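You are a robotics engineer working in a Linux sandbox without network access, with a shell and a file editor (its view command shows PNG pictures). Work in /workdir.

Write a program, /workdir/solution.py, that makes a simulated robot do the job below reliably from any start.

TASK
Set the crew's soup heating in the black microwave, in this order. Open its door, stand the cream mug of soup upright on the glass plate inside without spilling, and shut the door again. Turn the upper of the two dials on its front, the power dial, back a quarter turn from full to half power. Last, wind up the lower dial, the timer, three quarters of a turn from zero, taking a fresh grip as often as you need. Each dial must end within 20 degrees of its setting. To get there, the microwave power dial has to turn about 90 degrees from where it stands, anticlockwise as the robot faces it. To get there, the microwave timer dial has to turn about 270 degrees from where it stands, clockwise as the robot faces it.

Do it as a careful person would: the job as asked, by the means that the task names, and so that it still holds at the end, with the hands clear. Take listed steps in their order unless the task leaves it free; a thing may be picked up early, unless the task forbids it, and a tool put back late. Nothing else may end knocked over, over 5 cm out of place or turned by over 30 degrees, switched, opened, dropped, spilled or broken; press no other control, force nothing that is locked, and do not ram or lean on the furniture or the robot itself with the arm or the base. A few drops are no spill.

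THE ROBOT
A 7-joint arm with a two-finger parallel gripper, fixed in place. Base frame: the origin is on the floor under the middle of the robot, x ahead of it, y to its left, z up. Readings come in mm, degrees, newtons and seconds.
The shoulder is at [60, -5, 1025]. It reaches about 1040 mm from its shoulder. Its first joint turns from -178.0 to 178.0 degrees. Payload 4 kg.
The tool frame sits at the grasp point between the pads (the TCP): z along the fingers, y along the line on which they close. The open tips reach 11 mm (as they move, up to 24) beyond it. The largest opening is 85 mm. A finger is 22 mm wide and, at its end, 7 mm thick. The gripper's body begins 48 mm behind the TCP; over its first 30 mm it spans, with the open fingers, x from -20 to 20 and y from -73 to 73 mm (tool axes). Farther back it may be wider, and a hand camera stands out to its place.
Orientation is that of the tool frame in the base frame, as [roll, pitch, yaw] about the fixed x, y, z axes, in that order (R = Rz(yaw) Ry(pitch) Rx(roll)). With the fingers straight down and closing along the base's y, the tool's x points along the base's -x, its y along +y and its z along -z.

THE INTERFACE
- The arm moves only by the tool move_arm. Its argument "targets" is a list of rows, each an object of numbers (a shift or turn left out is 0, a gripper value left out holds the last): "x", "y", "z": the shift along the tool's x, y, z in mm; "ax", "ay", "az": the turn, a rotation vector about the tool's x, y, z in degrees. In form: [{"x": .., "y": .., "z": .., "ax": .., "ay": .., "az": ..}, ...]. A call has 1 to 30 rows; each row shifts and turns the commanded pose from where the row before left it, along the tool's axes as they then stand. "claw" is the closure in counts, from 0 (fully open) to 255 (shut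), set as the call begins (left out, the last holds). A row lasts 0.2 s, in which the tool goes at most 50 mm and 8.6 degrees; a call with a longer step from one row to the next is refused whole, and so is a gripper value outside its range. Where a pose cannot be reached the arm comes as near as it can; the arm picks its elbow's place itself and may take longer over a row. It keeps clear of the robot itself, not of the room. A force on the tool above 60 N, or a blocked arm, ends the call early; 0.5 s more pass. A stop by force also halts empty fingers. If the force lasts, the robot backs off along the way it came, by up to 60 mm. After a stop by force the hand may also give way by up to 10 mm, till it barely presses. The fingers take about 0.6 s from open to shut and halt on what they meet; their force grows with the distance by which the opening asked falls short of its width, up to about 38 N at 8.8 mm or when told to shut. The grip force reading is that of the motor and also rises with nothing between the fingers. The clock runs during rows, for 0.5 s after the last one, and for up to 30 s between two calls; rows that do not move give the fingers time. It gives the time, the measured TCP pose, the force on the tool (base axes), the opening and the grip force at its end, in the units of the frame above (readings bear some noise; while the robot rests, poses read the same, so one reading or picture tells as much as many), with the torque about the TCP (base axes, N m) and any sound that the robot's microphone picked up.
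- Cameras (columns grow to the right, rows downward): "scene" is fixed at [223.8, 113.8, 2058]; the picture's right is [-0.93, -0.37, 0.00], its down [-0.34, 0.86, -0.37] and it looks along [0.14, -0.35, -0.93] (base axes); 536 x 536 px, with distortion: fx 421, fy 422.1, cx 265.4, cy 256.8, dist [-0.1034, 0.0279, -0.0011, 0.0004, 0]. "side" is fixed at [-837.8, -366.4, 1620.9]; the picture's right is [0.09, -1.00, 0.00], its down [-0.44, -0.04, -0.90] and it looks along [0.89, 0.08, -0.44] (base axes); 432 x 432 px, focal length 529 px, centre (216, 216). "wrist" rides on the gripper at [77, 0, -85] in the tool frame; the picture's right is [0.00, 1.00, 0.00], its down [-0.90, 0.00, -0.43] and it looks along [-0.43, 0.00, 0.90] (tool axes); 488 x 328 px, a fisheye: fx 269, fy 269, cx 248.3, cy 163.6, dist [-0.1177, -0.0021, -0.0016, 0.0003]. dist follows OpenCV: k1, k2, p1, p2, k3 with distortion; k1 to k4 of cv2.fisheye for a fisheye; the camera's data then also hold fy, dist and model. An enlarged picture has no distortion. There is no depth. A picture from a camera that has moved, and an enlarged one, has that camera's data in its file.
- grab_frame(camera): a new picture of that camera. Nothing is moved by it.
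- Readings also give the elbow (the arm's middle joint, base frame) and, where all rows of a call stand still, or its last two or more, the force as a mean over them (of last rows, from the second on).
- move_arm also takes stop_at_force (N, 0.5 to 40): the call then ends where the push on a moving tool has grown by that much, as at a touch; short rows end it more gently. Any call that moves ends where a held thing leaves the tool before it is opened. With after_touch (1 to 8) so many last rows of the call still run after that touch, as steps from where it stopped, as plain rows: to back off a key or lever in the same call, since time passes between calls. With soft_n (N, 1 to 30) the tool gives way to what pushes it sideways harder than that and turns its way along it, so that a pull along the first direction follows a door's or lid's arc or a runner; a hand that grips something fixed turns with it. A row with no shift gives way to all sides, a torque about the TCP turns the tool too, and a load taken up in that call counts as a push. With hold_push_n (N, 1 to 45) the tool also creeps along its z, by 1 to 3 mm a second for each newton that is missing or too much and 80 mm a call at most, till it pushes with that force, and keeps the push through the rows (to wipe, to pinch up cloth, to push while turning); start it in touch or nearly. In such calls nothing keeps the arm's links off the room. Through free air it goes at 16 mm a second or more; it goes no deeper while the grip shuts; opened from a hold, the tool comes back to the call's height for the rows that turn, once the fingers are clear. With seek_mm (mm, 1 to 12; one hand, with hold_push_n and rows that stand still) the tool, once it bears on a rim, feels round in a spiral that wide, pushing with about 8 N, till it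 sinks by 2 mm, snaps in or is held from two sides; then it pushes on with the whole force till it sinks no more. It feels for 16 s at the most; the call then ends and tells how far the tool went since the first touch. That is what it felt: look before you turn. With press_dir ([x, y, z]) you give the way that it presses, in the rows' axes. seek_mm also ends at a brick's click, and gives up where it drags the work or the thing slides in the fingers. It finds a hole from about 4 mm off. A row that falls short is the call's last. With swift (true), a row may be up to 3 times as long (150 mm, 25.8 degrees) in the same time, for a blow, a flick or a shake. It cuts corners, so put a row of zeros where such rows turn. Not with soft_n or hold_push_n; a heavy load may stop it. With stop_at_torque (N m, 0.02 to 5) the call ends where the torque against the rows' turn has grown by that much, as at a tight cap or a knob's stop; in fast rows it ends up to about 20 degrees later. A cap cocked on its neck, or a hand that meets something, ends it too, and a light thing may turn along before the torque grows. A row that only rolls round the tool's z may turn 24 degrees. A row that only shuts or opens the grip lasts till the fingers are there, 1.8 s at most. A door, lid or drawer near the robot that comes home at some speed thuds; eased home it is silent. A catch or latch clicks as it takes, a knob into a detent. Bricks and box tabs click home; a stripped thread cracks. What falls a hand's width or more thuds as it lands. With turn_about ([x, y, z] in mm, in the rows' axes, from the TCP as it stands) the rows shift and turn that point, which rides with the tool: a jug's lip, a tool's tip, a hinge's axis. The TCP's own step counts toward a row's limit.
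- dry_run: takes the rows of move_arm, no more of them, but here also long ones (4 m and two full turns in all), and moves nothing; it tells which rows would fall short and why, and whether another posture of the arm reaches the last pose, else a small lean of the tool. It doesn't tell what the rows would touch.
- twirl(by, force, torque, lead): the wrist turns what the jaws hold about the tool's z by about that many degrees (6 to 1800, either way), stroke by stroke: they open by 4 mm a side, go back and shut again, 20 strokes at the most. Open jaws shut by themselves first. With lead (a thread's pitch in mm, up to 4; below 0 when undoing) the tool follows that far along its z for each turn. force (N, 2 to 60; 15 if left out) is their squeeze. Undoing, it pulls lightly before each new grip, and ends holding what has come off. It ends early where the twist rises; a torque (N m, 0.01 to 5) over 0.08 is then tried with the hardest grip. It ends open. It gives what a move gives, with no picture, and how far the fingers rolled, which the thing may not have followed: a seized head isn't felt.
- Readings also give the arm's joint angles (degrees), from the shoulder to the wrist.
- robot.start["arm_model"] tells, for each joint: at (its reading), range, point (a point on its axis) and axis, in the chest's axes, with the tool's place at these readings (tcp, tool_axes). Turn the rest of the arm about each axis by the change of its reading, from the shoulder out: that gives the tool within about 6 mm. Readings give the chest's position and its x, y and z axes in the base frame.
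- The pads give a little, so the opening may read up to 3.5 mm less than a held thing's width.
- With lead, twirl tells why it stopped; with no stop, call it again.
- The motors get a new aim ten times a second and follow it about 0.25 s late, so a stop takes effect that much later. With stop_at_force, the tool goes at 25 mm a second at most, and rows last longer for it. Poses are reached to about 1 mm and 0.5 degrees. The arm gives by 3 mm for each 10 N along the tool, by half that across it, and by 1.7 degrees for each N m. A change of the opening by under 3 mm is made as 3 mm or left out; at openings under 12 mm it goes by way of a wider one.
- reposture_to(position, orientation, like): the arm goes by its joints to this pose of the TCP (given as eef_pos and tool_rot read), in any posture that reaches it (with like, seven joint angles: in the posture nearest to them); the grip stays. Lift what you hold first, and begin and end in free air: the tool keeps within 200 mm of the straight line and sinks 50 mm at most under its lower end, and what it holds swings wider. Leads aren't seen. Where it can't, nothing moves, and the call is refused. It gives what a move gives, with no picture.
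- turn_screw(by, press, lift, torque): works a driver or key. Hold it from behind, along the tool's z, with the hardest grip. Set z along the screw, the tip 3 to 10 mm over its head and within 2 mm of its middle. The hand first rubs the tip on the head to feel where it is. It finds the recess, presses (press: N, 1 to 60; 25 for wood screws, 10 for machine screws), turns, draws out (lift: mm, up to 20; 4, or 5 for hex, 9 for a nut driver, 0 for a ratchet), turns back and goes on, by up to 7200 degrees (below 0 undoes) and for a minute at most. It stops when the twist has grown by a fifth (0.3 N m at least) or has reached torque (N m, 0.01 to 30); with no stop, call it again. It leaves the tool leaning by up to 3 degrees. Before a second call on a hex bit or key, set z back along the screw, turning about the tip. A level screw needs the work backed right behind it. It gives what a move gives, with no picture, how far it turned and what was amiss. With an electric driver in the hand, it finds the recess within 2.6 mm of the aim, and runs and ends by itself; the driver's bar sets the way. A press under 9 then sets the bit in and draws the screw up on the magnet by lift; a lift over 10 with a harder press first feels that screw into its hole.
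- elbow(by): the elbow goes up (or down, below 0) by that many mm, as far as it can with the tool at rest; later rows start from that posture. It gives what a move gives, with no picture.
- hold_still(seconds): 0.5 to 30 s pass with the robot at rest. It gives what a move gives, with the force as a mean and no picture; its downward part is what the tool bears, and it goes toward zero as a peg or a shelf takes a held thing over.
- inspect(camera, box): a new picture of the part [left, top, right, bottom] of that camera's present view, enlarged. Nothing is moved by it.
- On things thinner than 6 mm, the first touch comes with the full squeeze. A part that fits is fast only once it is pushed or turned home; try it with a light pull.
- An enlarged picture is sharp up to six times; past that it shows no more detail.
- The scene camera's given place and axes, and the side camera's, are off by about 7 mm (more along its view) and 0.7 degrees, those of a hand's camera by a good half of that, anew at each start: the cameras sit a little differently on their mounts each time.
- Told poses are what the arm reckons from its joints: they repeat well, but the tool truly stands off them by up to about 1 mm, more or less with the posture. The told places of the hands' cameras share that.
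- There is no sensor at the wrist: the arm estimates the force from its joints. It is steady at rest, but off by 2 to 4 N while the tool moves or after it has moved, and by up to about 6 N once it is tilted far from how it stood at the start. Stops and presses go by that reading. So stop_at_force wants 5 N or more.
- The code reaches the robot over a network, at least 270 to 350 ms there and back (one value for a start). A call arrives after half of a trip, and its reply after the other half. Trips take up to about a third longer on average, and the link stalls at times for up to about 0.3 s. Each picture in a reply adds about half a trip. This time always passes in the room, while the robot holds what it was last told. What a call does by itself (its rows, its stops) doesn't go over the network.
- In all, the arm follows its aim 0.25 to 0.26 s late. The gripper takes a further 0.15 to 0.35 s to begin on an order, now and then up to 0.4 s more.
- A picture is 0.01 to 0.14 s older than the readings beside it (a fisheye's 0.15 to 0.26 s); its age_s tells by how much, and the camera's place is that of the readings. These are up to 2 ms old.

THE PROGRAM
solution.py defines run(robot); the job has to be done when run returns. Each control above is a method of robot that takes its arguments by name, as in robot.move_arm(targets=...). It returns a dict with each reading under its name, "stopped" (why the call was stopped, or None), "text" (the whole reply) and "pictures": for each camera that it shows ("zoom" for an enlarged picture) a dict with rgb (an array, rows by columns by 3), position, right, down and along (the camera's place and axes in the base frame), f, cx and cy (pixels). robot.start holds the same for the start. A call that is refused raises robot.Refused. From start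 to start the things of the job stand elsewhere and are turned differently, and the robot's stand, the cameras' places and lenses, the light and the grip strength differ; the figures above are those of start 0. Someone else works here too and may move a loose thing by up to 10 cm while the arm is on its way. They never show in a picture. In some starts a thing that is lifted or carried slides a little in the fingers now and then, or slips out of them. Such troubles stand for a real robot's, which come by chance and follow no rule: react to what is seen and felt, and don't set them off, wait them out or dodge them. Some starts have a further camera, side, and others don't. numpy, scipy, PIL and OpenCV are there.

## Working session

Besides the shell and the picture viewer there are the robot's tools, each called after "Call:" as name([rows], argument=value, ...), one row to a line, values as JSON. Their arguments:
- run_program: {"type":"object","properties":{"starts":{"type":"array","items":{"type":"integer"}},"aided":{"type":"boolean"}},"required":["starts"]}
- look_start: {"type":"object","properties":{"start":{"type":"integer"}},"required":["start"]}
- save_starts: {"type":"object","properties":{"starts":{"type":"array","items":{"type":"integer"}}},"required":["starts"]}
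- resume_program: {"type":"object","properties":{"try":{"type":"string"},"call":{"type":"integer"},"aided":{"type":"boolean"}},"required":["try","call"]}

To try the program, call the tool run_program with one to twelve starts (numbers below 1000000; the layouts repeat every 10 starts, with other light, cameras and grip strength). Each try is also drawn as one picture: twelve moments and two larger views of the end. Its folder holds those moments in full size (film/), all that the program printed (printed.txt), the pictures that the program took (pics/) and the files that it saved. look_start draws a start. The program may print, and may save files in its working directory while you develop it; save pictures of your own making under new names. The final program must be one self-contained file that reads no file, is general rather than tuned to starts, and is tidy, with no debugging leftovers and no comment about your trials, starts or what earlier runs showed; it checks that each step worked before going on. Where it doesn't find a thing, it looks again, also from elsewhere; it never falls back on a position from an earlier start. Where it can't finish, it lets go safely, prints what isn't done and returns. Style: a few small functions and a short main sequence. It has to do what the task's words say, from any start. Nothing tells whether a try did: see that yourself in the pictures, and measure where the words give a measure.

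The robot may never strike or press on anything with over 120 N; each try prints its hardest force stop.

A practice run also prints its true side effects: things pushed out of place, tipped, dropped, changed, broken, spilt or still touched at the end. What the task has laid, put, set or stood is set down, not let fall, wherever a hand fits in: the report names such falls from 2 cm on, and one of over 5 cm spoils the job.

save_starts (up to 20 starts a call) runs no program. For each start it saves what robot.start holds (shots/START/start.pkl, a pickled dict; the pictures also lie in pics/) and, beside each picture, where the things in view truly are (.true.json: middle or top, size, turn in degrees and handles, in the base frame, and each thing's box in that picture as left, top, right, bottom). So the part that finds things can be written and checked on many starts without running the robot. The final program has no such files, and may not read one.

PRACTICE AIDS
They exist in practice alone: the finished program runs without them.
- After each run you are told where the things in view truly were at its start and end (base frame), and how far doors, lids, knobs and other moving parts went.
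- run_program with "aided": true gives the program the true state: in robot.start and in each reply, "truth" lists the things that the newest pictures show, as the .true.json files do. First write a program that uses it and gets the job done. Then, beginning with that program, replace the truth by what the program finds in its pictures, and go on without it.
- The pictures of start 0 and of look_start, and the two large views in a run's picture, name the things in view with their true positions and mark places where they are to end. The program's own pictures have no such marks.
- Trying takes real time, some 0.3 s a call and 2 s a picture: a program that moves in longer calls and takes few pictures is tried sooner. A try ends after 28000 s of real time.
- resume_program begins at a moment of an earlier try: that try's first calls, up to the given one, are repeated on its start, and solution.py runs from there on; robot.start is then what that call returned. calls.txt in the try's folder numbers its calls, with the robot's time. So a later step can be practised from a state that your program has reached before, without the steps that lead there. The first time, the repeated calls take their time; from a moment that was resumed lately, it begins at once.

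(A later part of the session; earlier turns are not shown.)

```bash
cd /workdir && ls && cat sol.py
```

```text
__pycache__
dev.py
dev_aided.py
fake.py
lib.py
log.pkl
mont.py
mount0.npy
pics
plan.py
pr.sh
runs
shots
sol.py
sol_v1.py
solution.py
start0
summ.py
t1.py
t10.py
t11.py
t12.py
t13.py
t14.py
t15.py
t2.py
t3.py
t4.py
t5.py
t6.py
t7.py
t8.py
t9.py
v
vis.py
"""Set a mug of soup heating in the microwave.

Lengths are in mm and angles in degrees. Most places are given in the oven's frame: its origin is on
the bench under the door's hinge, x points into the oven, y to the left and z up.
"""
from itertools import product

import cv2
import numpy as np
from scipy.ndimage import map_coordinates
from scipy.optimize import least_squares
from scipy.spatial.transform import Rotation, Slerp

BENCH = 860
WIDTH, DEPTH, FOOT, TOP = 455, 360, 13, 270
BAR = (-38, -317)
POWER, TIMER = (-401, 194), (-401, 97)
DIAL_FACE, RIDGE_FACE, DIAL_RADIUS = -19, -32, 19.5
PLATE = (180, -180, 52)
MUG_RADIUS, MUG_HEIGHT = 39, 95
APRON = (-55, -230)
DOOR_OPEN = 78
SIDE_GRIP, SIDE_PITCH = 46, 5
UP = np.array([0.0, 0.0, 1.0])


class Trouble(Exception):
    """A step did not work."""


# ---------------------------------------------------------------- geometry

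def turn(x=0, y=0, z=0):
    return Rotation.from_rotvec([x, y, z], degrees=True).as_matrix()


def euler(axes):
    yaw = np.degrees(np.arctan2(axes[1, 0], axes[0, 0]))
    rest = turn(z=-yaw) @ axes
    return [float(np.degrees(np.arctan2(-rest[1, 2], rest[1, 1]))), float(np.degrees(np.arctan2(-rest[2, 0], rest[0, 0]))), float(yaw)]


def wrap(angle):
    return (angle + 180) % 360 - 180


class Frame:
    """An upright frame, given by its origin and heading."""

    def __init__(self, origin=(0, 0, 0), yaw=0):
        self.origin, self.yaw, self.axes = np.array(origin, float), yaw, turn(z=yaw)

    def at(self, *point):
        return self.place(np.array(point, float))

    def place(self, points):
        return self.origin + points @ self.axes.T

    def local(self, points):
        return (points - self.origin) @ self.axes

    def turned(self, angle):
        return Frame(self.origin, self.yaw + angle)

    def tool(self, heading, pitch, roll=0):
        """Tool axes: fingers along the heading and pitched down; with no roll the camera is on top."""
        return turn(z=self.yaw + heading) @ turn(y=pitch) @ [[0, 0, 1], [0, -1, 0], [1, 0, 0]] @ turn(z=roll)


def shifted(pose, back=0, up=0):
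    return pose[0] - back * pose[1][:, 2] + up * UP, pose[1]


def between(poses, mm, degrees, ease=False):
    """Poses along straight lines through the given ones, in steps of at most that size."""
    places, spins = np.array([p for p, _ in poses]), Rotation.from_matrix([R for _, R in poses])
    steps = np.maximum(np.linalg.norm(np.diff(places, axis=0), axis=1) / mm,
                       np.degrees((spins[:-1].inv() * spins[1:]).magnitude()) / degrees)
    marks = np.r_[0, np.cumsum(steps + 1e-6)]
    pace = np.r_[0.3, 0.7, np.ones(max(int(marks[-1]) - 1, 0)), 0.7, 0.3] if ease else np.ones(int(marks[-1]) + 1)
    times = np.minimum(np.cumsum(pace) / pace.sum(), 1) * marks[-1]
    return list(zip(np.transpose([np.interp(times, marks, column) for column in places.T]),
                    Slerp(marks, spins)(times).as_matrix()))


def gap(boxes, points):
    """Each point's distance from the nearest box, a box being (frame, low corner, high corner)."""
    least = np.inf
    for frame, low, high in boxes:
        out = np.abs(frame.local(points) - np.add(low, high) / 2) - np.subtract(high, low) / 2
        least = np.minimum(least, np.linalg.norm(np.maximum(out, 0), axis=-1) + np.minimum(out.max(-1), 0))
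    return least


def surroundings(oven, door):
    """What the arm keeps out of. The door stands at that angle, or is in the hand (None)."""
    boxes = [(oven, (-118, -500, -900), (500, 1500, 0)),
             (oven, (0, -WIDTH, 0), (DEPTH, -335, TOP)),
             (oven, (30, -335, 0), (DEPTH, 0, 50)),
             (oven, (30, -335, 242), (DEPTH, 0, TOP + 15)),
             (oven, (30, -28, 0), (DEPTH, 0, TOP)),
             (oven, (330, -2000, 0), (900, 2000, 1500)),
             (oven, (-2000, -1500, -900), (500, -570, 60)),
             (oven, (-2000, -1500, 0), (500, -720, 500))]
    if door is not None:
        boxes.append((oven.turned(-door), (-45, -345, 0), (30, 0, TOP)))
    return boxes


def clutter(oven):
    """The space that other things on the bench may take up."""
    return [(oven, (-118, 40, 0), (130, 1500, 110)), (oven, (130, 40, 0), (500, 1500, 250))]


# ---------------------------------------------------------------- the arm

class Chain:
    """The arm's kinematics, for many postures at a time."""
    STAND = [(Frame(), (-80, 137, 0), (-30, 187, 1600)), (Frame(), (-150, 30, 1550), (60, 260, 1700)),
             (Frame(), (-120, -130, 0), (170, 210, 745))]
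    EASY = np.array([150, 110, 125, 150, 125, 115, 150])
    LINK_RADII = np.array([58, 55, 58, 70, 58, 52, 52, 60, 48, 46])
    HAND = np.array([(0, 0, -160, 46), (0, 0, -110, 40), (0, 48, -58, 26), (0, -48, -58, 26), (0, 44, 0, 14),
                     (0, -44, 0, 14), (77, 0, -90, 22), (50, 25, -165, 30), (50, -25, -165, 30)], float)

    def __init__(self, start):
        model, chest = start["arm_model"], np.array(start["chest axes"])
        points = np.array(model["point"] + [model["tcp"]]) @ chest + start["chest position"]
        self.foot, self.shoulder, self.links = points[0], points[1], np.diff(points, axis=0)
        self.axes = np.array(model["axis"]) @ chest
        self.axes /= np.linalg.norm(self.axes, axis=1, keepdims=True)
        self.cross = np.cross(np.eye(3), self.axes[:, None])
        self.tool = (np.array(model["tool_axes"]) @ chest).T
        self.zero, (self.low, self.high) = np.array(model["at"]), np.array(model["range"]).T
        self.chance = np.random.default_rng(0)

    def forward(self, q):
        """The tool's place and axes, and each joint's place and axis."""
        angle = np.radians(q - self.zero)[..., None, None]
        spins = np.eye(3) + np.sin(angle) * self.cross + (1 - np.cos(angle)) * (self.cross @ self.cross)
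        p, R = np.broadcast_to(self.foot, q.shape[:-1] + (3,)), np.broadcast_to(np.eye(3), q.shape[:-1] + (3, 3))
        joints, axes = [], []
        for i in range(7):
            joints.append(p)
            axes.append(R @ self.axes[i])
            R = R @ spins[..., i, :, :]
            p = p + R @ self.links[i]
        return p, R @ self.tool, np.stack(joints, -2), np.stack(axes, -2)

    def solve(self, q, pose, rounds):
        """Bring postures to a pose by least joint motion; also tells which of them got there."""
        for _ in range(rounds):
            p, R, joints, axes = self.forward(q)
            miss = np.hstack([(pose[0] - p) / 300, Rotation.from_matrix(pose[1] @ R.swapaxes(1, 2)).as_rotvec()])
            J = np.concatenate([np.cross(axes, p[:, None] - joints) / 300, axes], 2)
            step = np.degrees(J @ np.linalg.solve(J.swapaxes(1, 2) @ J + 1e-4 * np.eye(6), miss[..., None]))[..., 0]
            q = np.clip(q + step / np.maximum(1, np.abs(step).max(1, keepdims=True) / 25), self.low, self.high)
        return q, np.abs(miss).max(1) < 3e-3

    def postures(self, pose, near):
        """Postures for a pose in which the arm is not wrung."""
        seeds = np.vstack([near, self.chance.uniform(-self.EASY, self.EASY, (300, 7))])
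        seeds[:, 3] = 80
        q, there = self.solve(seeds, pose, 25)
        return q[there & (np.abs(q) < self.EASY).all(1)]

    def room(self, q, boxes, hand_bonus=0):
        """Balls that fill the arm, and how far each stays from the boxes, the stand and the arm's own column."""
        p, R, joints, _ = self.forward(q)
        shoulder, elbow, wrist = joints[..., 1:2, :], joints[..., 3:4, :], joints[..., 5:6, :]
        parts = np.array([[0.25], [0.5], [0.75], [1]])
        upper = shoulder + (elbow - shoulder) * parts
        balls = np.concatenate([upper, elbow + (wrist - elbow) * parts, wrist + (p[..., None, :] - wrist) * parts[:2] * 0.7,
                                p[..., None, :] + self.HAND[:, :3] @ R.swapaxes(-1, -2)], -2)
        room = np.minimum(gap(boxes, balls), gap(self.STAND, balls) + 25)
        column = np.concatenate([upper[..., :3, :], shoulder - (parts * 330 - 80) * UP], -2)
        own = np.linalg.norm(balls[..., 10:, None, :] - column[..., None, :, :], axis=-1).min(-1) - 55
        room[..., 10:] = np.minimum(room[..., 10:] + hand_bonus, own)
        return balls, room - np.r_[self.LINK_RADII, self.HAND[:, 3]]

    def rate(self, q, way, boxes):
        """The margin with which each posture can follow a list of poses."""
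        track, margin = [q], np.full(len(q), np.inf)
        for pose in between(way + way[-1:], 25, 6):
            q, there = self.solve(q, pose, 3)
            margin = np.minimum(np.where(there, margin, -1000), 3 * (30 - np.abs(q - track[-1]).max(1)))
            track.append(q)
        track = np.array(track)
        play = np.minimum(track - self.low, self.high - track).min((0, 2))
        return np.minimum.reduce([margin, 3 * play, self.room(track, boxes, 27)[1].min((0, 2))])

    def route(self, start, goals, boxes):
        """Three straight legs in joint space to one of the goals, bred to be short and roomy."""
        knots = np.linspace(start, goals[np.argsort(np.linalg.norm(goals - start, axis=1))[:60]], 4)
        blend = np.maximum(1 - np.abs(np.arange(37)[:, None] / 12 - np.arange(4)), 0)
        for generation in range(25):
            track = np.tensordot(blend, knots, 1)
            balls, room = self.room(track, boxes)
            run = np.cumsum(np.linalg.norm(np.diff(balls, axis=0, prepend=balls[:1]), axis=-1), 0)
            lack = np.minimum(50, np.minimum(room[0] + run / 5, room[-1] + (run[-1] - run) / 5)) - room
            excess = np.maximum(lack.max(2) - 8, 0)
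            length = np.linalg.norm(np.diff(track, axis=0), axis=2).sum(0) + run[-1, :, 14] / 3
            order = np.argsort(length + 10 * excess.max(0) + 3 * excess.sum(0))
            if generation == 24 or generation % 6 == 0 and not excess[:, order[0]].any():
                k = np.unravel_index(lack[:, order[0]].argmax(), room[:, 0].shape)
                return track[:, order[0]], lack[:, order[0]].max(), (generation, int(k[0]), int(k[1]), int(room[k[0], order[0], k[1]]))
            knots = knots[:, order[np.arange(200) % min(len(order), 20)]]
            noise = self.chance.normal(0, 1, (2, 200, 7)) + self.chance.normal(0, 1, (200, 7))
            knots[1:3] = np.clip(knots[1:3] + noise * (np.arange(200) // 20 * 3.5)[:, None], self.low + 12, self.high - 12)


class Arm:
    """The robot, moved by absolute poses (place, axes)."""

    def __init__(self, robot):
        self.robot, self.reading, self.chain = robot, robot.start, Chain(robot.start)

    def do(self, control, **arguments):
        self.reading = getattr(self.robot, control)(**arguments)
        if "passed its limit" in (self.reading["stopped"] or ""):
            raise Trouble("the hand ran into something")
        return self.reading

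    @property
    def pose(self):
        return (np.array(self.reading["eef_pos"], float),
                Rotation.from_euler("xyz", self.reading["tool_rot"], degrees=True).as_matrix())

    @property
    def posture(self):
        return np.array(self.reading["joint angles"], float)

    def grip(self, opening):
        claw = int(np.clip(round((85 - opening) * 3), 0, 255))
        return self.do("move_arm", targets=[{}], claw=claw)["opening"]

    def trace(self, poses, **guard):
        """Go through the poses, one a row. Tells whether the tool went all the way."""
        rows = []
        for (p, R), (next_p, next_R) in zip([self.pose] + poses, poses):
            step = np.r_[(next_p - p) @ R, Rotation.from_matrix(R.T @ next_R).as_rotvec(degrees=True)]
            rows.append(dict(zip(("x", "y", "z", "ax", "ay", "az"), step.round(3).tolist())))
        for first in range(0, len(rows), 30):
            reply = self.do("move_arm", targets=rows[first:first + 30], **guard)
            if reply["stopped"] or "out of reach" in reply["text"]:
                return False
        return True

    def move(self, *poses, mm=45):
        if not self.trace(between([self.pose, *poses], mm, 8, ease=True)):
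            raise Trouble("the arm stopped on its way")

    def feel(self, pose, force=8, mm=5):
        """Creep toward a pose; tells whether something was met on the way."""
        return not self.trace(between([self.pose, pose], mm, 3), stop_at_force=force)

    def prepare(self, ways, boxes, transit_boxes):
        """Go to the beginning of one of the ways, in a posture that can follow it. Returns its number."""
        best = (0, None, None)
        for number, way in enumerate(ways):
            q = self.chain.postures(way[0], self.posture)
            margin = self.chain.rate(q, way, boxes) if len(q) else np.array([-1])
            print('  way', number, len(q), margin.max().round())
            if margin.max() > best[0]:
                best = (margin.max(), number, q[margin >= min(50, 0.8 * margin.max())])
            if best[0] >= 35:
                break
        if best[1] is None:
            raise Trouble("the arm has no way to reach the place")
        track, lack, room = self.chain.route(self.posture, best[2], transit_boxes)
        print('  route lack %.0f' % lack, room, track[-1].round())
        self.swing(track, ways[best[1]][0])
        print('  margin now', self.chain.rate(self.posture[None], ways[best[1]], boxes).round(), self.posture)
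        return best[1]

    def swing(self, track, end):
        """Follow a joint-space route in stretches short enough to be nearly straight."""
        places, axes, _, _ = self.chain.forward(track)
        places[-1], axes[-1] = end
        here = 0
        while here < len(track) - 1:
            there = len(track) - 1
            while there > here + 1 and (np.abs(track[there] - track[here])[:6].max() > 50 or np.abs(
                    np.linspace(track[here], track[there], there - here + 1) - track[here:there + 1]).max() > 2):
                there -= 1
            self.do("reposture_to", position=places[there].tolist(), like=track[there].tolist(),
                    orientation=euler(axes[there]))
            here = there

    def picture(self, camera="wrist", box=None):
        if box is None:
            return self.robot.grab_frame(camera=camera)["pictures"][camera]
        return self.robot.inspect(camera=camera, box=[int(edge) for edge in box])["pictures"]["zoom"]


def viewpoint(frame, target, heading, pitch, roll, distance):
    """The tool pose from which the wrist camera sees the target just clear of the fingers."""
    sight = frame.tool(heading, pitch, roll)
    axes = sight @ turn(y=20)
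    return frame.at(*target) - distance * sight[:, 2] - axes @ [77, 0, -85], axes


def look_at(arm, oven, door, target, heading, pitch, roll, distance):
    """Bring the wrist camera to about that view of the target."""
    boxes = surroundings(oven, door) + clutter(oven)
    changes = [(0, 0), (-15, 0), (15, 0), (0, 12), (15, 12), (-15, 12), (0, -12), (-30, 0), (30, 0)]
    arm.prepare([[viewpoint(oven, target, heading + left, pitch + down, roll, distance)] for left, down in changes],
                boxes, boxes)


# ---------------------------------------------------------------- the door

def bar_grip(oven, angle, style):
    door = oven.turned(-angle)
    return door.at(*BAR, 190), door.tool(*style)


def swing_door(arm, oven, start, end):
    """Take the door's bar from above and move the door between these angles."""
    styles = [(-20, 65), (-30, 57), (-10, 65), (0, 65), (-30, 65), (-35, 50), (-10, 72)]
    parts = np.linspace(0, 1, 29)
    angles = start + (end - start) * parts ** 2 * (3 - 2 * parts)
    arcs = [[bar_grip(oven, angle, style) for angle in angles] for style in styles]
    arm.grip(40)
    arc = arcs[arm.prepare([[shifted(arc[0], 65)] + arc[::2] + [shifted(arc[-1], 65)] for arc in arcs],
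                           surroundings(oven, None), surroundings(oven, start) + clutter(oven))]
    if arm.feel(arc[0], 12):
        raise Trouble("the hand met something beside the door's bar")
    if not 8 < arm.grip(0) < 17:
        raise Trouble("the door's bar is not in the fingers")
    slack = arm.pose[0] - arc[0][0]
    arm.trace([(p + slack, R) for p, R in arc[1:]])
    print('door at', oven.local(arm.pose[0]))
    if end == 0:
        arm.feel((arm.pose[0] + 8 * oven.axes[:, 0], arm.pose[1]), 20, 1)
    arm.grip(40)
    arm.move(shifted(arm.pose, 65))


# ---------------------------------------------------------------- the mug

def direction(start, end):
    return np.degrees(np.arctan2(end[1] - start[1], end[0] - start[0]))


def top_grip(mug, axes):
    """A grip from above, as deep as the palm allows."""
    down, level = -axes[2, 2], axes[2, 0]
    return mug.at(0, 0, MUG_HEIGHT - max(44 * down - 20 * level, 23)), axes


def top_styles(arm, oven, mug):
    """Grips from above that keep the fingers off the handle, as (heading, pitch, heading at the apron)."""
    outward = direction(arm.chain.shoulder, mug.origin) - oven.yaw
    styles = []
    for pitch, aside, final in product((78, 70, 62, 54, 45), range(-60, 61, 10), range(-90, 76, 15)):
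        heading = outward + aside
        handle = wrap(mug.yaw - oven.yaw - heading)
        wrist = shifted(top_grip(mug, oven.tool(heading, pitch)), 350)[0]
        if not 46 < abs(handle) < 138 and np.linalg.norm(wrist - arm.chain.shoulder) < 715:
            askew = abs(wrap(final + handle - 15))
            cost = abs(aside) - 2 * pitch + abs(final + 20) / 2 + 2 * max(askew - 15, 0) + 80 * (askew > 40)
            styles.append((cost, (heading, pitch, final)))
    return [style for _, style in sorted(styles)[:80:2]]


def top_way(oven, mug, style):
    """Hover, grip, lift, over the door if it is in between, above the apron, stand, hover."""
    heading, pitch, final = style
    grip = top_grip(mug, oven.tool(heading, pitch))
    stand = top_grip(Frame(oven.at(*APRON, 0)), oven.tool(final, pitch))
    over = [shifted(grip, 110, 60), shifted(stand, 0, TOP - 20)]
    over[1:1] = [top_grip(Frame(oven.at(-80, y, TOP + 45)), oven.tool(heading + part * (final - heading), pitch))
                 for y, part in ((130, 0.35), (-160, 0.75))]
    return ([shifted(grip, 115), grip, shifted(grip, 0, 40)] + (over if oven.local(mug.origin)[1] > 0 else [])
            + [shifted(stand, 0, 40), stand, shifted(stand, 115)])


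def side_styles(oven, mug):
    return [heading for heading in (15, 10, 20, 5, 25, 0, 30) if abs(wrap(mug.yaw - oven.yaw - heading)) < 46]


def side_way(oven, mug, heading):
    """Hover, before the mug, grip, lift, above the plate, stand, clear of the mug, out of the oven."""
    axes = oven.tool(heading, SIDE_PITCH)
    grip = mug.at(0, 0, SIDE_GRIP), axes
    stand = oven.at(PLATE[0] - 15, PLATE[1], PLATE[2] + SIDE_GRIP), axes
    return [shifted(grip, 65, 110), shifted(grip, 70), grip, shifted(grip, 0, PLATE[2] + 26), shifted(stand, 0, 26),
            stand, shifted(stand, 65), shifted(stand, 230)]


def mug_box(mug):
    return [(mug, (-MUG_RADIUS, -MUG_RADIUS, 0), (MUG_RADIUS + 38, MUG_RADIUS, MUG_HEIGHT))]


def restage(arm, oven, mug):
    styles = top_styles(arm, oven, mug)
    boxes = surroundings(oven, DOOR_OPEN)
    style = styles[arm.prepare([top_way(oven, mug, style) for style in styles], boxes, boxes + clutter(oven) + mug_box(mug))]
    mug = see_mug(arm, oven, mug)
    print('style', style)
    hover, grip, lift, *carry, stand, away = top_way(oven, mug, style)
    arm.move(shifted(grip, 75))
    print('met', arm.feel(grip))
    arm.grip(0)
    see_held(arm)
    arm.move(lift, mm=15)
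    see_held(arm)
    arm.move(*carry)
    see_held(arm)
    print('met', arm.feel(shifted(stand, 0, -5), 6, 2))
    arm.grip(85)
    arm.move(shifted(arm.pose, 115), mm=20)
    return Frame(oven.at(*APRON, 0), mug.yaw + style[2] - style[0])


def insert(arm, oven, mug):
    styles = side_styles(oven, mug)
    boxes = surroundings(oven, DOOR_OPEN)
    style = styles[arm.prepare([side_way(oven, mug, style) for style in styles], boxes, boxes + clutter(oven) + mug_box(mug))]
    mug = see_mug(arm, oven, mug)
    hover, before, grip, lift, inside, stand, clear, away = side_way(oven, mug, style)
    arm.move(before)
    print('met', arm.feel(grip))
    arm.grip(0)
    see_held(arm)
    arm.move(lift, mm=25)
    see_held(arm)
    arm.move(inside, mm=30)
    see_held(arm)
    print('met', arm.feel(shifted(stand, 0, -5), 6, 2))
    arm.grip(85)
    arm.move(clear, mm=15)
    arm.move(away)
    see_held(arm)


def load_mug(arm, oven):
    arm.grip(85)
    look_at(arm, oven, DOOR_OPEN, (60, 440, 50), direction(oven.local(arm.chain.shoulder), (60, 440)), 65, 0, 400)
    mug = see_mug(arm, oven, None)
    while oven.local(mug.origin)[1] > 0 or not side_styles(oven, mug):
        mug = see_mug(arm, oven, restage(arm, oven, mug))
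    insert(arm, oven, mug)


# ---------------------------------------------------------------- the dials

def turn_dial(arm, oven, dial, strokes):
    """Strokes as (start, end): take the dial's ridge with the hand rolled to start, roll to end, let go."""
    def rolling(start, end, back=0):
        return [(oven.at(DIAL_FACE - 27 - back, *dial), oven.tool(0, 0, roll)) for roll in np.linspace(start, end, 4)]

    way, roll = [], strokes[0][0]
    for start, end in strokes:
        way += rolling(roll, start, 45) + rolling(start, end)
        roll = end
    arm.grip(32)
    arm.prepare([way + rolling(roll, 0, 45)], surroundings(oven, 0)[:-1], surroundings(oven, 0) + clutter(oven))
    roll = strokes[0][0]
    for start, end in strokes:
        arm.move(*rolling(roll, start, 45))
        see_dial(arm)
        print('met', arm.feel(rolling(start, end)[0]))
        arm.grip(0)
        arm.trace(between([arm.pose] + rolling(start, end)[1:], 5, 8), stop_at_torque=1.5)
        arm.grip(32)
        arm.move(shifted(arm.pose, 45))
        see_dial(arm)
        roll = end
```

```bash
cd /workdir && cat vis.py && echo ------- && cat dev_aided.py && echo ------- && cat dev.py && echo ------ && cat lib.py && echo ----- && cat t15.py && echo ---- && cat summ.py && echo ---- && cat fake.py
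```

```text
from sol import *
CHANCE = np.random.default_rng(1)

def project(view, points):
    """Pixel columns and rows of points, and whether they are in the picture."""
    x, y, z = np.moveaxis((points - view["position"]) @ np.transpose([view["right"], view["down"], view["along"]]), -1, 0)
    radius = np.hypot(x, y) + 1e-9
    k = view.get("dist")
    k = np.zeros(4) if k is None else k
    bent = np.arctan2(radius, z) if view.get("model") == "fisheye" else radius / np.maximum(z, 1)
    scale = bent * (1 + bent ** 2 * (k[0] + bent ** 2 * k[1])) / radius
    u, v = view["cx"] + view["f"] * x * scale, view["cy"] + view.get("fy", view["f"]) * y * scale
    rows, columns = view["rgb"].shape[:2]
    return u, v, (z > 0.5 * radius) & (u > 0) & (u < columns - 1) & (v > 0) & (v < rows - 1)


def sample(view, layer, points):
    """The values of a picture-sized array where the points show; NaN for those out of view."""
    u, v, inside = project(view, points)
    values = map_coordinates(layer, [v, u], order=1)
    return np.where(inside, values, np.nan)


def climb(score, guesses, spread, rounds=10):
    """Breed guesses toward the highest score; returns the best one and its score."""
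    for k in range(rounds):
        scores = np.concatenate([score(guesses[i:i + 2000]) for i in range(0, len(guesses), 2000)])
        best = guesses[np.argsort(-scores)[:15]]
        guesses = np.repeat(best, 20, 0)
        guesses += CHANCE.normal(0, 1, guesses.shape) * spread * 0.7 ** k * (np.arange(300) % 20 > 0)[:, None]
    return best[0], scores.max()


def outline_contrast(view, poses, band):
    """How much darker and cooler the picture is inside the outline of an oven at each (x, y, yaw) than outside."""
    tone = cv2.GaussianBlur(view["rgb"].astype(np.float32) @ np.float32([1, 0, -0.5]), (0, 0), 1)
    tone /= np.median(tone)
    half = np.array([DEPTH, WIDTH, TOP - FOOT]) / 2
    middle = np.array([DEPTH / 2, -WIDTH / 2, (TOP + FOOT) / 2])
    edges = np.array([edge for edge in product((-1, 0, 1), repeat=3) if edge.count(0) == 1])
    sides = np.repeat(edges, 8, 0)
    points = middle + half * np.where(sides == 0, np.tile(np.linspace(-0.85, 0.85, 8), 12)[:, None], sides)
    axes = Rotation.from_euler("z", poses[:, 2:], degrees=True).as_matrix()
    origins = np.c_[poses[:, :2], np.full(len(poses), BENCH)][:, None]
    facing = ((view["position"] - origins) @ axes - points) * sides > 0
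    inner, outer = (sample(view, tone, origins + (points + way * band * sides) @ axes.swapaxes(1, 2)) for way in (-1, 1))
    contrast = np.clip(outer - inner, -0.2, 0.4) - np.clip(inner - 0.55, 0, 0.3)
    return np.nansum(contrast * (facing.sum(-1) == 1), 1) / 48


def fit_outline(views, guesses):
    pose, _ = climb(lambda poses: sum(outline_contrast(view, poses, 25) for view in views), guesses, [20, 20, 4], 4)
    pose, score = climb(lambda poses: sum(outline_contrast(view, poses, 7) for view in views), np.tile(pose, (15, 1)), [14, 14, 3])
    return Frame([*pose[:2], BENCH], pose[2]), score / len(views)


def oven_guesses(shoulder):
    """Poses within reach in which the oven's front faces the robot."""
    poses = np.array(list(product(range(-1000, 1000, 35), range(-1000, 1000, 35), range(-180, 180, 7))), float)
    seen = Rotation.from_euler("z", poses[:, 2:], degrees=True).apply(shoulder - np.c_[poses[:, :2], poses[:, 2] * 0], inverse=True)
    return poses[(seen[:, 0] < -370) & (np.hypot(seen[:, 0], seen[:, 1] + WIDTH / 2) < 850)]
-------
import sys; sys.path.insert(0,'/workdir')
from dev import *
from lib import project
def zoom(arm,c,P,mm):
    if c is None: return
    u,v=project(c,P); r=max(45,c['f']*mm/np.linalg.norm(P-c['position'])); H,W=c['rgb'].shape[:2]; r=min(r,H/2-1)
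    u=np.clip(u,r,W-r); v=np.clip(v,r,H-r)
    arm.picture(box=[u-r,v-r,u+r,v+r])
def look(arm,oven):
    arm.grip(85)
    for target,h,p,r,d,mm in [((0,-228,135),10,45,0,400,260),((0,-385,140),0,20,0,260,140),((0,-385,140),-25,30,-90,280,140),((0,-385,140),25,40,90,280,140)]:
        look_at(arm,oven,0,target,h,p,r,d)
        zoom(arm,arm.picture(),oven.at(*target),mm)
def run(robot):
    if type(robot).__name__!='Fake': sys.stdout=open('out.txt','w',buffering=1)
    spy=Spy(robot); arm=Arm(spy); oven=spy.oven=spy.true_oven()
    def see_mug(arm,oven,guess):
        c=arm.picture(); m=spy.true_mug()
        if c is None and guess is not None: m=guess
        zoom(arm,c,m.at(0,0,85),85); print('mug',oven.local(m.origin),wrap(m.yaw-oven.yaw),spy.truth['crew mug']['tilt']); return m
    def see_held(arm):
        arm.picture(box=[104,20,384,300]); t=spy.truth['crew mug']; print('held',oven.local(spy.true_mug().origin),t['tilt'])
    def see_dial(arm):
        arm.picture(box=[164,80,324,240]); print('dials',[spy.truth['microwave '+n]['now'] for n in('door','power dial','timer dial')])
    sol.see_mug,sol.see_held,sol.see_dial=see_mug,see_held,see_dial
    try:
        look(arm,Frame(oven.origin+np.r_[np.random.uniform(-12,12,2),0],oven.yaw+np.random.uniform(-1.5,1.5)))
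        swing_door(arm,oven,0,DOOR_OPEN)
        load_mug(arm,oven)
        swing_door(arm,oven,DOOR_OPEN,0)
        turn_dial(arm,oven,POWER,[(0,-90)])
        turn_dial(arm,oven,TIMER,[(0,90),(-90,90)])
        look_at(arm,oven,0,(0,-385,140),0,20,0,260); zoom(arm,arm.picture(),oven.at(0,-385,140),140)
    finally: spy.save()
-------
import sys; sys.path.insert(0,'/workdir')
import numpy as np, pickle, time
np.set_printoptions(precision=1, suppress=True, linewidth=200)
import sol
from sol import *
KNOWN=('t','eef_pos','tool_rot','contact_force','moment','opening','finger_force','joint angles','elbow','chest position','chest axes',"joints allow a turn about the tool's z of")
class Spy:
    def __init__(s,robot,start=None):
        s.r=robot; s.start=dict(start or {},**robot.start); s.Refused=robot.Refused; s.truth={}; s.log=[]; s.note(s.start); s.oven=None; s.n=0
        if start: s.start['chest axes']=start['chest axes']
    def note(s,r):
        for t in r.get('truth',[]): s.truth[t['name']]=t
    def __getattr__(s,name):
        def f(**k):
            s.n+=1
            r=getattr(s.r,name)(**k); s.note(r); s.log.append((name,k,r))
            if 'eef_pos' in r:
                p=np.array(r['eef_pos']); p=s.oven.local(p) if s.oven else p
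                print('%3d %s t%.0f'%(s.n,name[:4],r['t']),{a:(len(b) if a=='targets' else b) for a,b in k.items() if a not in('like','position','orientation')},p,'q',np.round(r['joint angles']).astype(int),'F',np.array(r['contact_force']),'M',r['moment'],'op',r['opening'],[l for l in r['text'].split('\n') if l.split(':')[0] not in KNOWN])
            return r
        return f
    def true_oven(s):
        a=s.truth['microwave timer dial']['axis']; p=s.truth['microwave door']['pivot']
        return Frame([p[0],p[1],860],np.degrees(np.arctan2(a[1],a[0])))
    def true_mug(s):
        t=s.truth['crew mug']; y=np.radians(t['yaw'])
        return Frame([t['centre'][0]-19*np.cos(y),t['centre'][1]-19*np.sin(y),t['foot_top_z'][0]],t['yaw'])
    def save(s): pickle.dump((s.start,s.log),open('log.pkl','wb'))
------
import numpy as np, cv2, pickle, time
from scipy.spatial.transform import Rotation as Rot
np.set_printoptions(precision=1, suppress=True, linewidth=200)
def rz(a): return Rot.from_euler('z',a,degrees=True).as_matrix()
def rv(v): return Rot.from_rotvec(v,degrees=True).as_matrix()
def tool(yaw,pitch,roll=0):
    """z heading yaw, pitched down by pitch; roll 0: camera on top"""
    base=np.array([[0,0,1],[0,-1,0],[1,0,0]],float)
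    return rz(yaw)@rv([0,pitch,0])@base@rz(roll)
class Kin:
    def __init__(s,start):
        m=start['arm_model']; C=np.array(start['chest axes']).T; o=np.array(start['chest position'])
        s.q0=np.array(m['at']); s.rng=np.array(m['range'])
        s.pt=np.array(m['point'])@C.T+o; s.ax=np.array(m['axis'])@C.T; s.ax/=np.linalg.norm(s.ax,axis=1)[:,None]
        s.tcp=C@np.array(m['tcp'])+o; s.R=C@np.array(m['tool_axes']).T
    def fk(s,q):
        R=np.eye(3); t=np.zeros(3); P=[];A=[]
        Rs=Rot.from_rotvec(s.ax*np.radians(np.array(q)-s.q0)[:,None]).as_matrix()
        for i in range(7):
            P.append(R@s.pt[i]+t); A.append(R@s.ax[i])
            t=t+R@(s.pt[i]-Rs[i]@s.pt[i]); R=R@Rs[i]
        return R@s.tcp+t,R@s.R,np.array(P),np.array(A)
    def ik(s,p,R,q,it=60):
        q=np.array(q,float)
        for _ in range(it):
            pp,RR,P,A=s.fk(q)
            e=np.r_[(p-pp)/300,Rot.from_matrix(R@RR.T).as_rotvec()]
            if np.abs(e).max()<1e-4: break
            J=np.vstack([np.cross(A,pp-P).T/300,A.T])
            d=J.T@np.linalg.solve(J@J.T+1e-4*np.eye(6),e)
            d*=min(1,0.3/np.abs(d).max())
            q=np.clip(q+np.degrees(d),s.rng[:,0],s.rng[:,1])
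        return q,np.abs(e).max()
class Arm:
    def __init__(s,robot,verbose=True):
        s.r=robot; s.last=robot.start; s.v=verbose; s.log=[]
    @property
    def p(s): return np.array(s.last['eef_pos'],float)
    @property
    def R(s): return Rot.from_euler('xyz',s.last['tool_rot'],degrees=True).as_matrix()
    @property
    def q(s): return np.array(s.last['joint angles'],float)
    @property
    def F(s): return np.array(s.last['contact_force'],float)
    def call(s,name,**k):
        r=getattr(s.r,name)(**k)
        if 'eef_pos' in r: s.last=r
        s.log.append((name,k,{a:b for a,b in r.items()}))
        if s.v and name not in('grab_frame','inspect','dry_run'):
            print(name,'t',r.get('t'),'p',s.p,'q',s.q,'F',s.F,'M',r.get('moment'),'op',r.get('opening'),r.get('finger_force'),'stop',r['stopped'],[l for l in r['text'].split('\n') if l.split(':')[0] not in ('t','eef_pos','tool_rot','contact_force','moment','opening','finger_force','joint angles','elbow','chest position','chest axes')])
        return r
    def rows(s,poses,mm=40,deg=7,start=None):
        p,R=start or (s.p,s.R); out=[]
        for p1,R1 in poses:
            w=Rot.from_matrix(R.T@R1).as_rotvec(degrees=True); d=np.array(p1)-p
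            n=max(1,int(np.ceil(max(np.linalg.norm(d)/mm,np.linalg.norm(w)/deg))))
            for i in range(n):
                l=R.T@d/n
                out.append(dict(zip(('x','y','z','ax','ay','az'),map(float,np.r_[l,w/n]))))
                R=R@rv(w/n)
            p=np.array(p1,float)
        return out
    def path(s,poses,mm=40,deg=7,**k):
        rows=s.rows(poses,mm,deg)
        for i in range(0,len(rows),30):
            r=s.call('move_arm',targets=rows[i:i+30],**k)
            if r['stopped']: break
        return r
    def go(s,p,R=None,**k): return s.path([(p,s.R if R is None else R)],**k)
    def grip(s,claw,n=4,**k): return s.call('move_arm',targets=[{}]*n,claw=claw,**k)
    def save(s,name='log.pkl'): pickle.dump(s.log,open(name,'wb'))
class Frame:
    def __init__(s,o,yaw): s.o=np.array([o[0],o[1],0.]); s.yaw=yaw; s.R=rz(yaw)
    def P(s,*v): return s.o+s.R@np.array(v,float)
    def inv(s,p): return (np.array(p)-s.o)@s.R
    def T(s,yaw,pitch,roll=0): return tool(s.yaw+yaw,pitch,roll)
def true_frame(truth):
    T={t['name']:t for t in (truth['things'] if isinstance(truth,dict) else truth)}
    a=T['microwave timer dial']['axis']
    return Frame(T['microwave door']['pivot'],np.degrees(np.arctan2(a[1],a[0]))),T
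def project(c,P):
    d=np.asarray(P,float)-c['position']
    x,y,z=d@np.array(c['right']),d@np.array(c['down']),d@np.array(c['along'])
    k=c.get('dist'); 
    if c.get('model')=='fisheye':
        r=np.hypot(x,y)+1e-9; t=np.arctan2(r,z); t2=t*t
        s=t*(1+t2*(k[0]+t2*(k[1]+t2*(k[2]+t2*k[3]))))/r; u,v=x*s,y*s
    else:
        u,v=x/z,y/z
        if k is not None:
            r2=u*u+v*v; s=1+r2*(k[0]+r2*(k[1]+r2*k[4]))
            u,v=u*s+2*k[2]*u*v+k[3]*(r2+2*u*u), v*s+k[2]*(r2+2*v*v)+2*k[3]*u*v
    return np.stack([c['cx']+c['f']*u,c['cy']+c.get('fy',c['f'])*v],-1)
def rays(c,uv):
    uv=np.asarray(uv,float).reshape(-1,1,2)
    K=np.array([[c['f'],0,c['cx']],[0,c.get('fy',c['f']),c['cy']],[0,0,1]])
    if c.get('model')=='fisheye': n=cv2.fisheye.undistortPoints(uv,K,np.array(c['dist'],float))
    else: n=cv2.undistortPoints(uv,K,np.array(c.get('dist',np.zeros(5)),float))
    n=n.reshape(-1,2)
    return n[:,:1]*c['right']+n[:,1:]*c['down']+c['along']
def loadpic(f):
    import json
    c={k:(np.array(v) if isinstance(v,list) else v) for k,v in json.load(open(f[:-4]+'.json')).items()}
    c['rgb']=cv2.imread(f)[...,::-1].copy(); return c
def ortho(c,o,u,v,nu,nv,res=1):
    """picture resampled on the plane o+i*u+j*v"""
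    i,j=np.meshgrid(np.arange(int(nu/res))*res,np.arange(int(nv/res))*res)
    uv=project(c,np.array(o)+i[...,None]*np.array(u)+j[...,None]*np.array(v)).astype(np.float32)
    return cv2.remap(c['rgb'],uv[...,0],uv[...,1],cv2.INTER_CUBIC)
def adj(c,x):
    A=np.array([c['right'],c['down'],c['along']]).T; B=A@rv(x[3:6]); d=dict(c)
    d.update(position=c['position']+A@x[:3],right=B[:,0],down=B[:,1],along=B[:,2]); return d
def tri(O):
    A=np.zeros((3,3));b=np.zeros(3)
    for c,uv in O:
        r=rays(c,uv)[0]; r/=np.linalg.norm(r); P=np.eye(3)-np.outer(r,r); A+=P;b+=P@c['position']
    return np.linalg.solve(A,b)
def grid(im,a0,b0,res,step=50):
    H,W=im.shape[:2]
    for y in range(-1000,1200,step):
        u=int((a0-y)/res); cv2.line(im,(u,0),(u,H),(0,255,0),1); cv2.putText(im,str(y),(u+2,12),0,.35,(0,0,255))
    for x in range(-1000,1300,step):
        v=int((b0-x)/res); cv2.line(im,(0,v),(W,v),(0,255,0),1); cv2.putText(im,str(x),(0,v-2),0,.35,(0,0,255))
    return im
-----
from fake import *
from vis import *
for i in range(int(sys.argv[1]),20,2):
    f=Fake(i); spy=Spy(f); oven=spy.true_oven(); P=f.start['pictures']; out=[]
    G=oven_guesses(f.K.shoulder)
    for names in (['scene'],['scene','side']):
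        t=time.time(); o,s=fit_outline([P[n] for n in names],G)
        out.append('%s %5.1f s%.2f t%.0f'%(oven.local(o.at(0,-228,0))[:2]+[0,228],wrap(o.yaw-oven.yaw),s,time.time()-t))
    print(i,len(G),*out,sep='  ',flush=True)
----
import pickle, json, numpy as np, glob, sys
def truth(i):
    T={}
    for f in glob.glob(f'shots/{i}/pics/*.true.json'):
        for t in json.load(open(f))['things']: T[t['name']]=t
    return T
if __name__=='__main__':
  for i in range(20):
    s=pickle.load(open(f'shots/{i}/start.pkl','rb'))
    T=truth(i)
    print('---',i,list(s['pictures']), s['eef_pos'], s['tool_rot'], s['chest position'], s['arm_model']['point'][1], s['pictures']['scene']['position'], s['pictures']['scene']['f'], s['pictures']['scene']['rgb'].shape,s['pictures']['wrist']['rgb'].shape,s['pictures']['wrist']['f'])
    for n,t in T.items():
        print('   ',n,{k:v for k,v in t.items() if k not in('name','box','moves','tilt')})
----
from dev import *
from summ import truth
class Refused(Exception): pass
class Fake:
    Refused=Refused
    def __init__(s,i):
        s.start=pickle.load(open(f'shots/{i}/start.pkl','rb')); s.start['truth']=list(truth(i).values())
        s.K=Chain(s.start); s.q=np.array(s.start['joint angles']); s.op=85; s.t=0; s.track=[s.q]; s.nrep=0
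    def reply(s,extra=''):
        p,R,_,_=s.K.forward(s.q)
        return {'stopped':None,'text':extra or 't: 0','t':s.t,'eef_pos':p,'tool_rot':euler(R),'joint angles':s.q,'contact_force':[0,0,0],'moment':0,'opening':s.op,'pictures':{}}
    def move_arm(s,targets,claw=None,**k):
        assert 1<=len(targets)<=30
        if claw is not None: s.op=max(85-claw/3,12)
        p,R,_,_=s.K.forward(s.q)
        for r in targets:
            d=np.array([r.get(a,0) for a in 'xyz']); w=np.array([r.get('a'+a,0) for a in 'xyz']); s.t+=.2
            assert np.linalg.norm(d)<=50 and (np.linalg.norm(w)<=8.6 or (np.abs(w[:2]).max()<.1 and abs(w[2])<=24)),r
            d=R@d
            for j in range(2):
                p=p+d/2; R=R@turn(*w/2); q,ok=s.K.solve(s.q[None],(p,R),8); s.q=q[0]; s.track.append(s.q)
            if not ok[0]: return s.reply('out of reach')
        s.t+=.9
        return s.reply()
    def reposture_to(s,position,orientation,like):
        q,ok=s.K.solve(np.array([like]),(np.array(position),Rotation.from_euler('xyz',orientation,degrees=True).as_matrix()),10)
        s.track+=list(np.linspace(s.q,q[0],10)); s.t+=1.2+np.abs(q[0]-s.q).max()/20; s.q=q[0]; s.nrep+=1; return s.reply()
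    def hold_still(s,**k): return s.reply()
    def grab_frame(s,camera): return {'pictures':{camera:None}}
    def inspect(s,**k): return {'pictures':{'zoom':None}}
```

```bash
cd /workdir && cat t12.py && cat mont.py
```

```text
from fake import *
import solution, io, contextlib, re
for i in map(int,sys.argv[1:]):
    f=Fake(i); b=io.StringIO(); t=time.time()
    try:
        with contextlib.redirect_stdout(b): solution.run(f)
    except Exception as e: print('EXC',repr(e))
    open(f'/tmp/fake{i}.txt','w').write(b.getvalue())
    print(i,'t %.0f rep %d cpu %.0f'%(f.t,f.nrep,time.time()-t),' '.join(re.findall(r'margin now (\[\S*\])',b.getvalue())),'lack',' '.join(re.findall(r'lack (\S*)',b.getvalue())),re.findall(r'style (.*)',b.getvalue()),'reach' in b.getvalue(), 'maxz %.0f'%f.K.forward(np.array(f.track))[0][:,2].max())
import sys, cv2, numpy as np
def mont(ims,out,cols=3,w=None,labels=None):
    ims=[cv2.imread(i) if isinstance(i,str) else i for i in ims]
    if w: ims=[cv2.resize(i,(w,int(i.shape[0]*w/i.shape[1])),interpolation=cv2.INTER_AREA if w<i.shape[1] else cv2.INTER_CUBIC) for i in ims]
    W=max(i.shape[1] for i in ims); rows=[]
    for k in range(0,len(ims),cols):
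        r=ims[k:k+cols]; H=max(i.shape[0] for i in r)
        r=[cv2.copyMakeBorder(i,0,H-i.shape[0],0,W-i.shape[1],cv2.BORDER_CONSTANT) for i in r]
        if labels:
            for j,i in enumerate(r): cv2.putText(i,str(labels[k+j]),(4,16),0,.55,(0,255,255),2)
        r+=[r[0]*0]*(cols-len(r)); rows.append(np.hstack(r))
    cv2.imwrite(out,np.vstack(rows))
if __name__=='__main__':
    out,cols,w=sys.argv[1],int(sys.argv[2]),int(sys.argv[3])
    mont(sys.argv[4:],out,cols,w or None,[f.split('/')[-1][:-4] for f in sys.argv[4:]])
```

```bash
cd /workdir && ls shots/0/pics runs/008_start3/pics | head -80; python3 mont.py v/sc.png 4 440 $(for i in 0 1 2 3 4 5 6 7 8 9 13 19; do ls shots/$i/pics/*scene.png; done)
```

```text
runs/008_start3/pics:
000_scene.json
000_scene.png
000_side.json
000_side.png
000_wrist.json
000_wrist.png
005_wrist.json
005_wrist.png
006_zoom.json
006_zoom.png
010_wrist.json
010_wrist.png
011_zoom.json
011_zoom.png
014_wrist.json
014_wrist.png
015_zoom.json
015_zoom.png
018_wrist.json
018_wrist.png
019_zoom.json
019_zoom.png
034_wrist.json
034_wrist.png
035_zoom.json
035_zoom.png
038_wrist.json
038_wrist.png
039_zoom.json
039_zoom.png
044_zoom.json
044_zoom.png
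046_zoom.json
046_zoom.png
050_zoom.json
050_zoom.png
055_wrist.json
055_wrist.png
056_zoom.json
056_zoom.png
061_wrist.json
061_wrist.png
063_zoom.json
063_zoom.png
068_zoom.json
068_zoom.png
070_zoom.json
070_zoom.png
073_zoom.json
073_zoom.png
079_zoom.json
079_zoom.png
099_zoom.json
099_zoom.png
106_zoom.json
106_zoom.png
111_zoom.json
111_zoom.png
118_zoom.json
118_zoom.png
120_zoom.json
120_zoom.png
127_zoom.json
127_zoom.png
130_wrist.json
130_wrist.png
131_zoom.json
131_zoom.png

shots/0/pics:
000_scene.json
000_scene.png
000_scene.true.json
000_side.json
000_side.png
000_side.true.json
000_wrist.json
000_wrist.png
000_wrist.true.json
```

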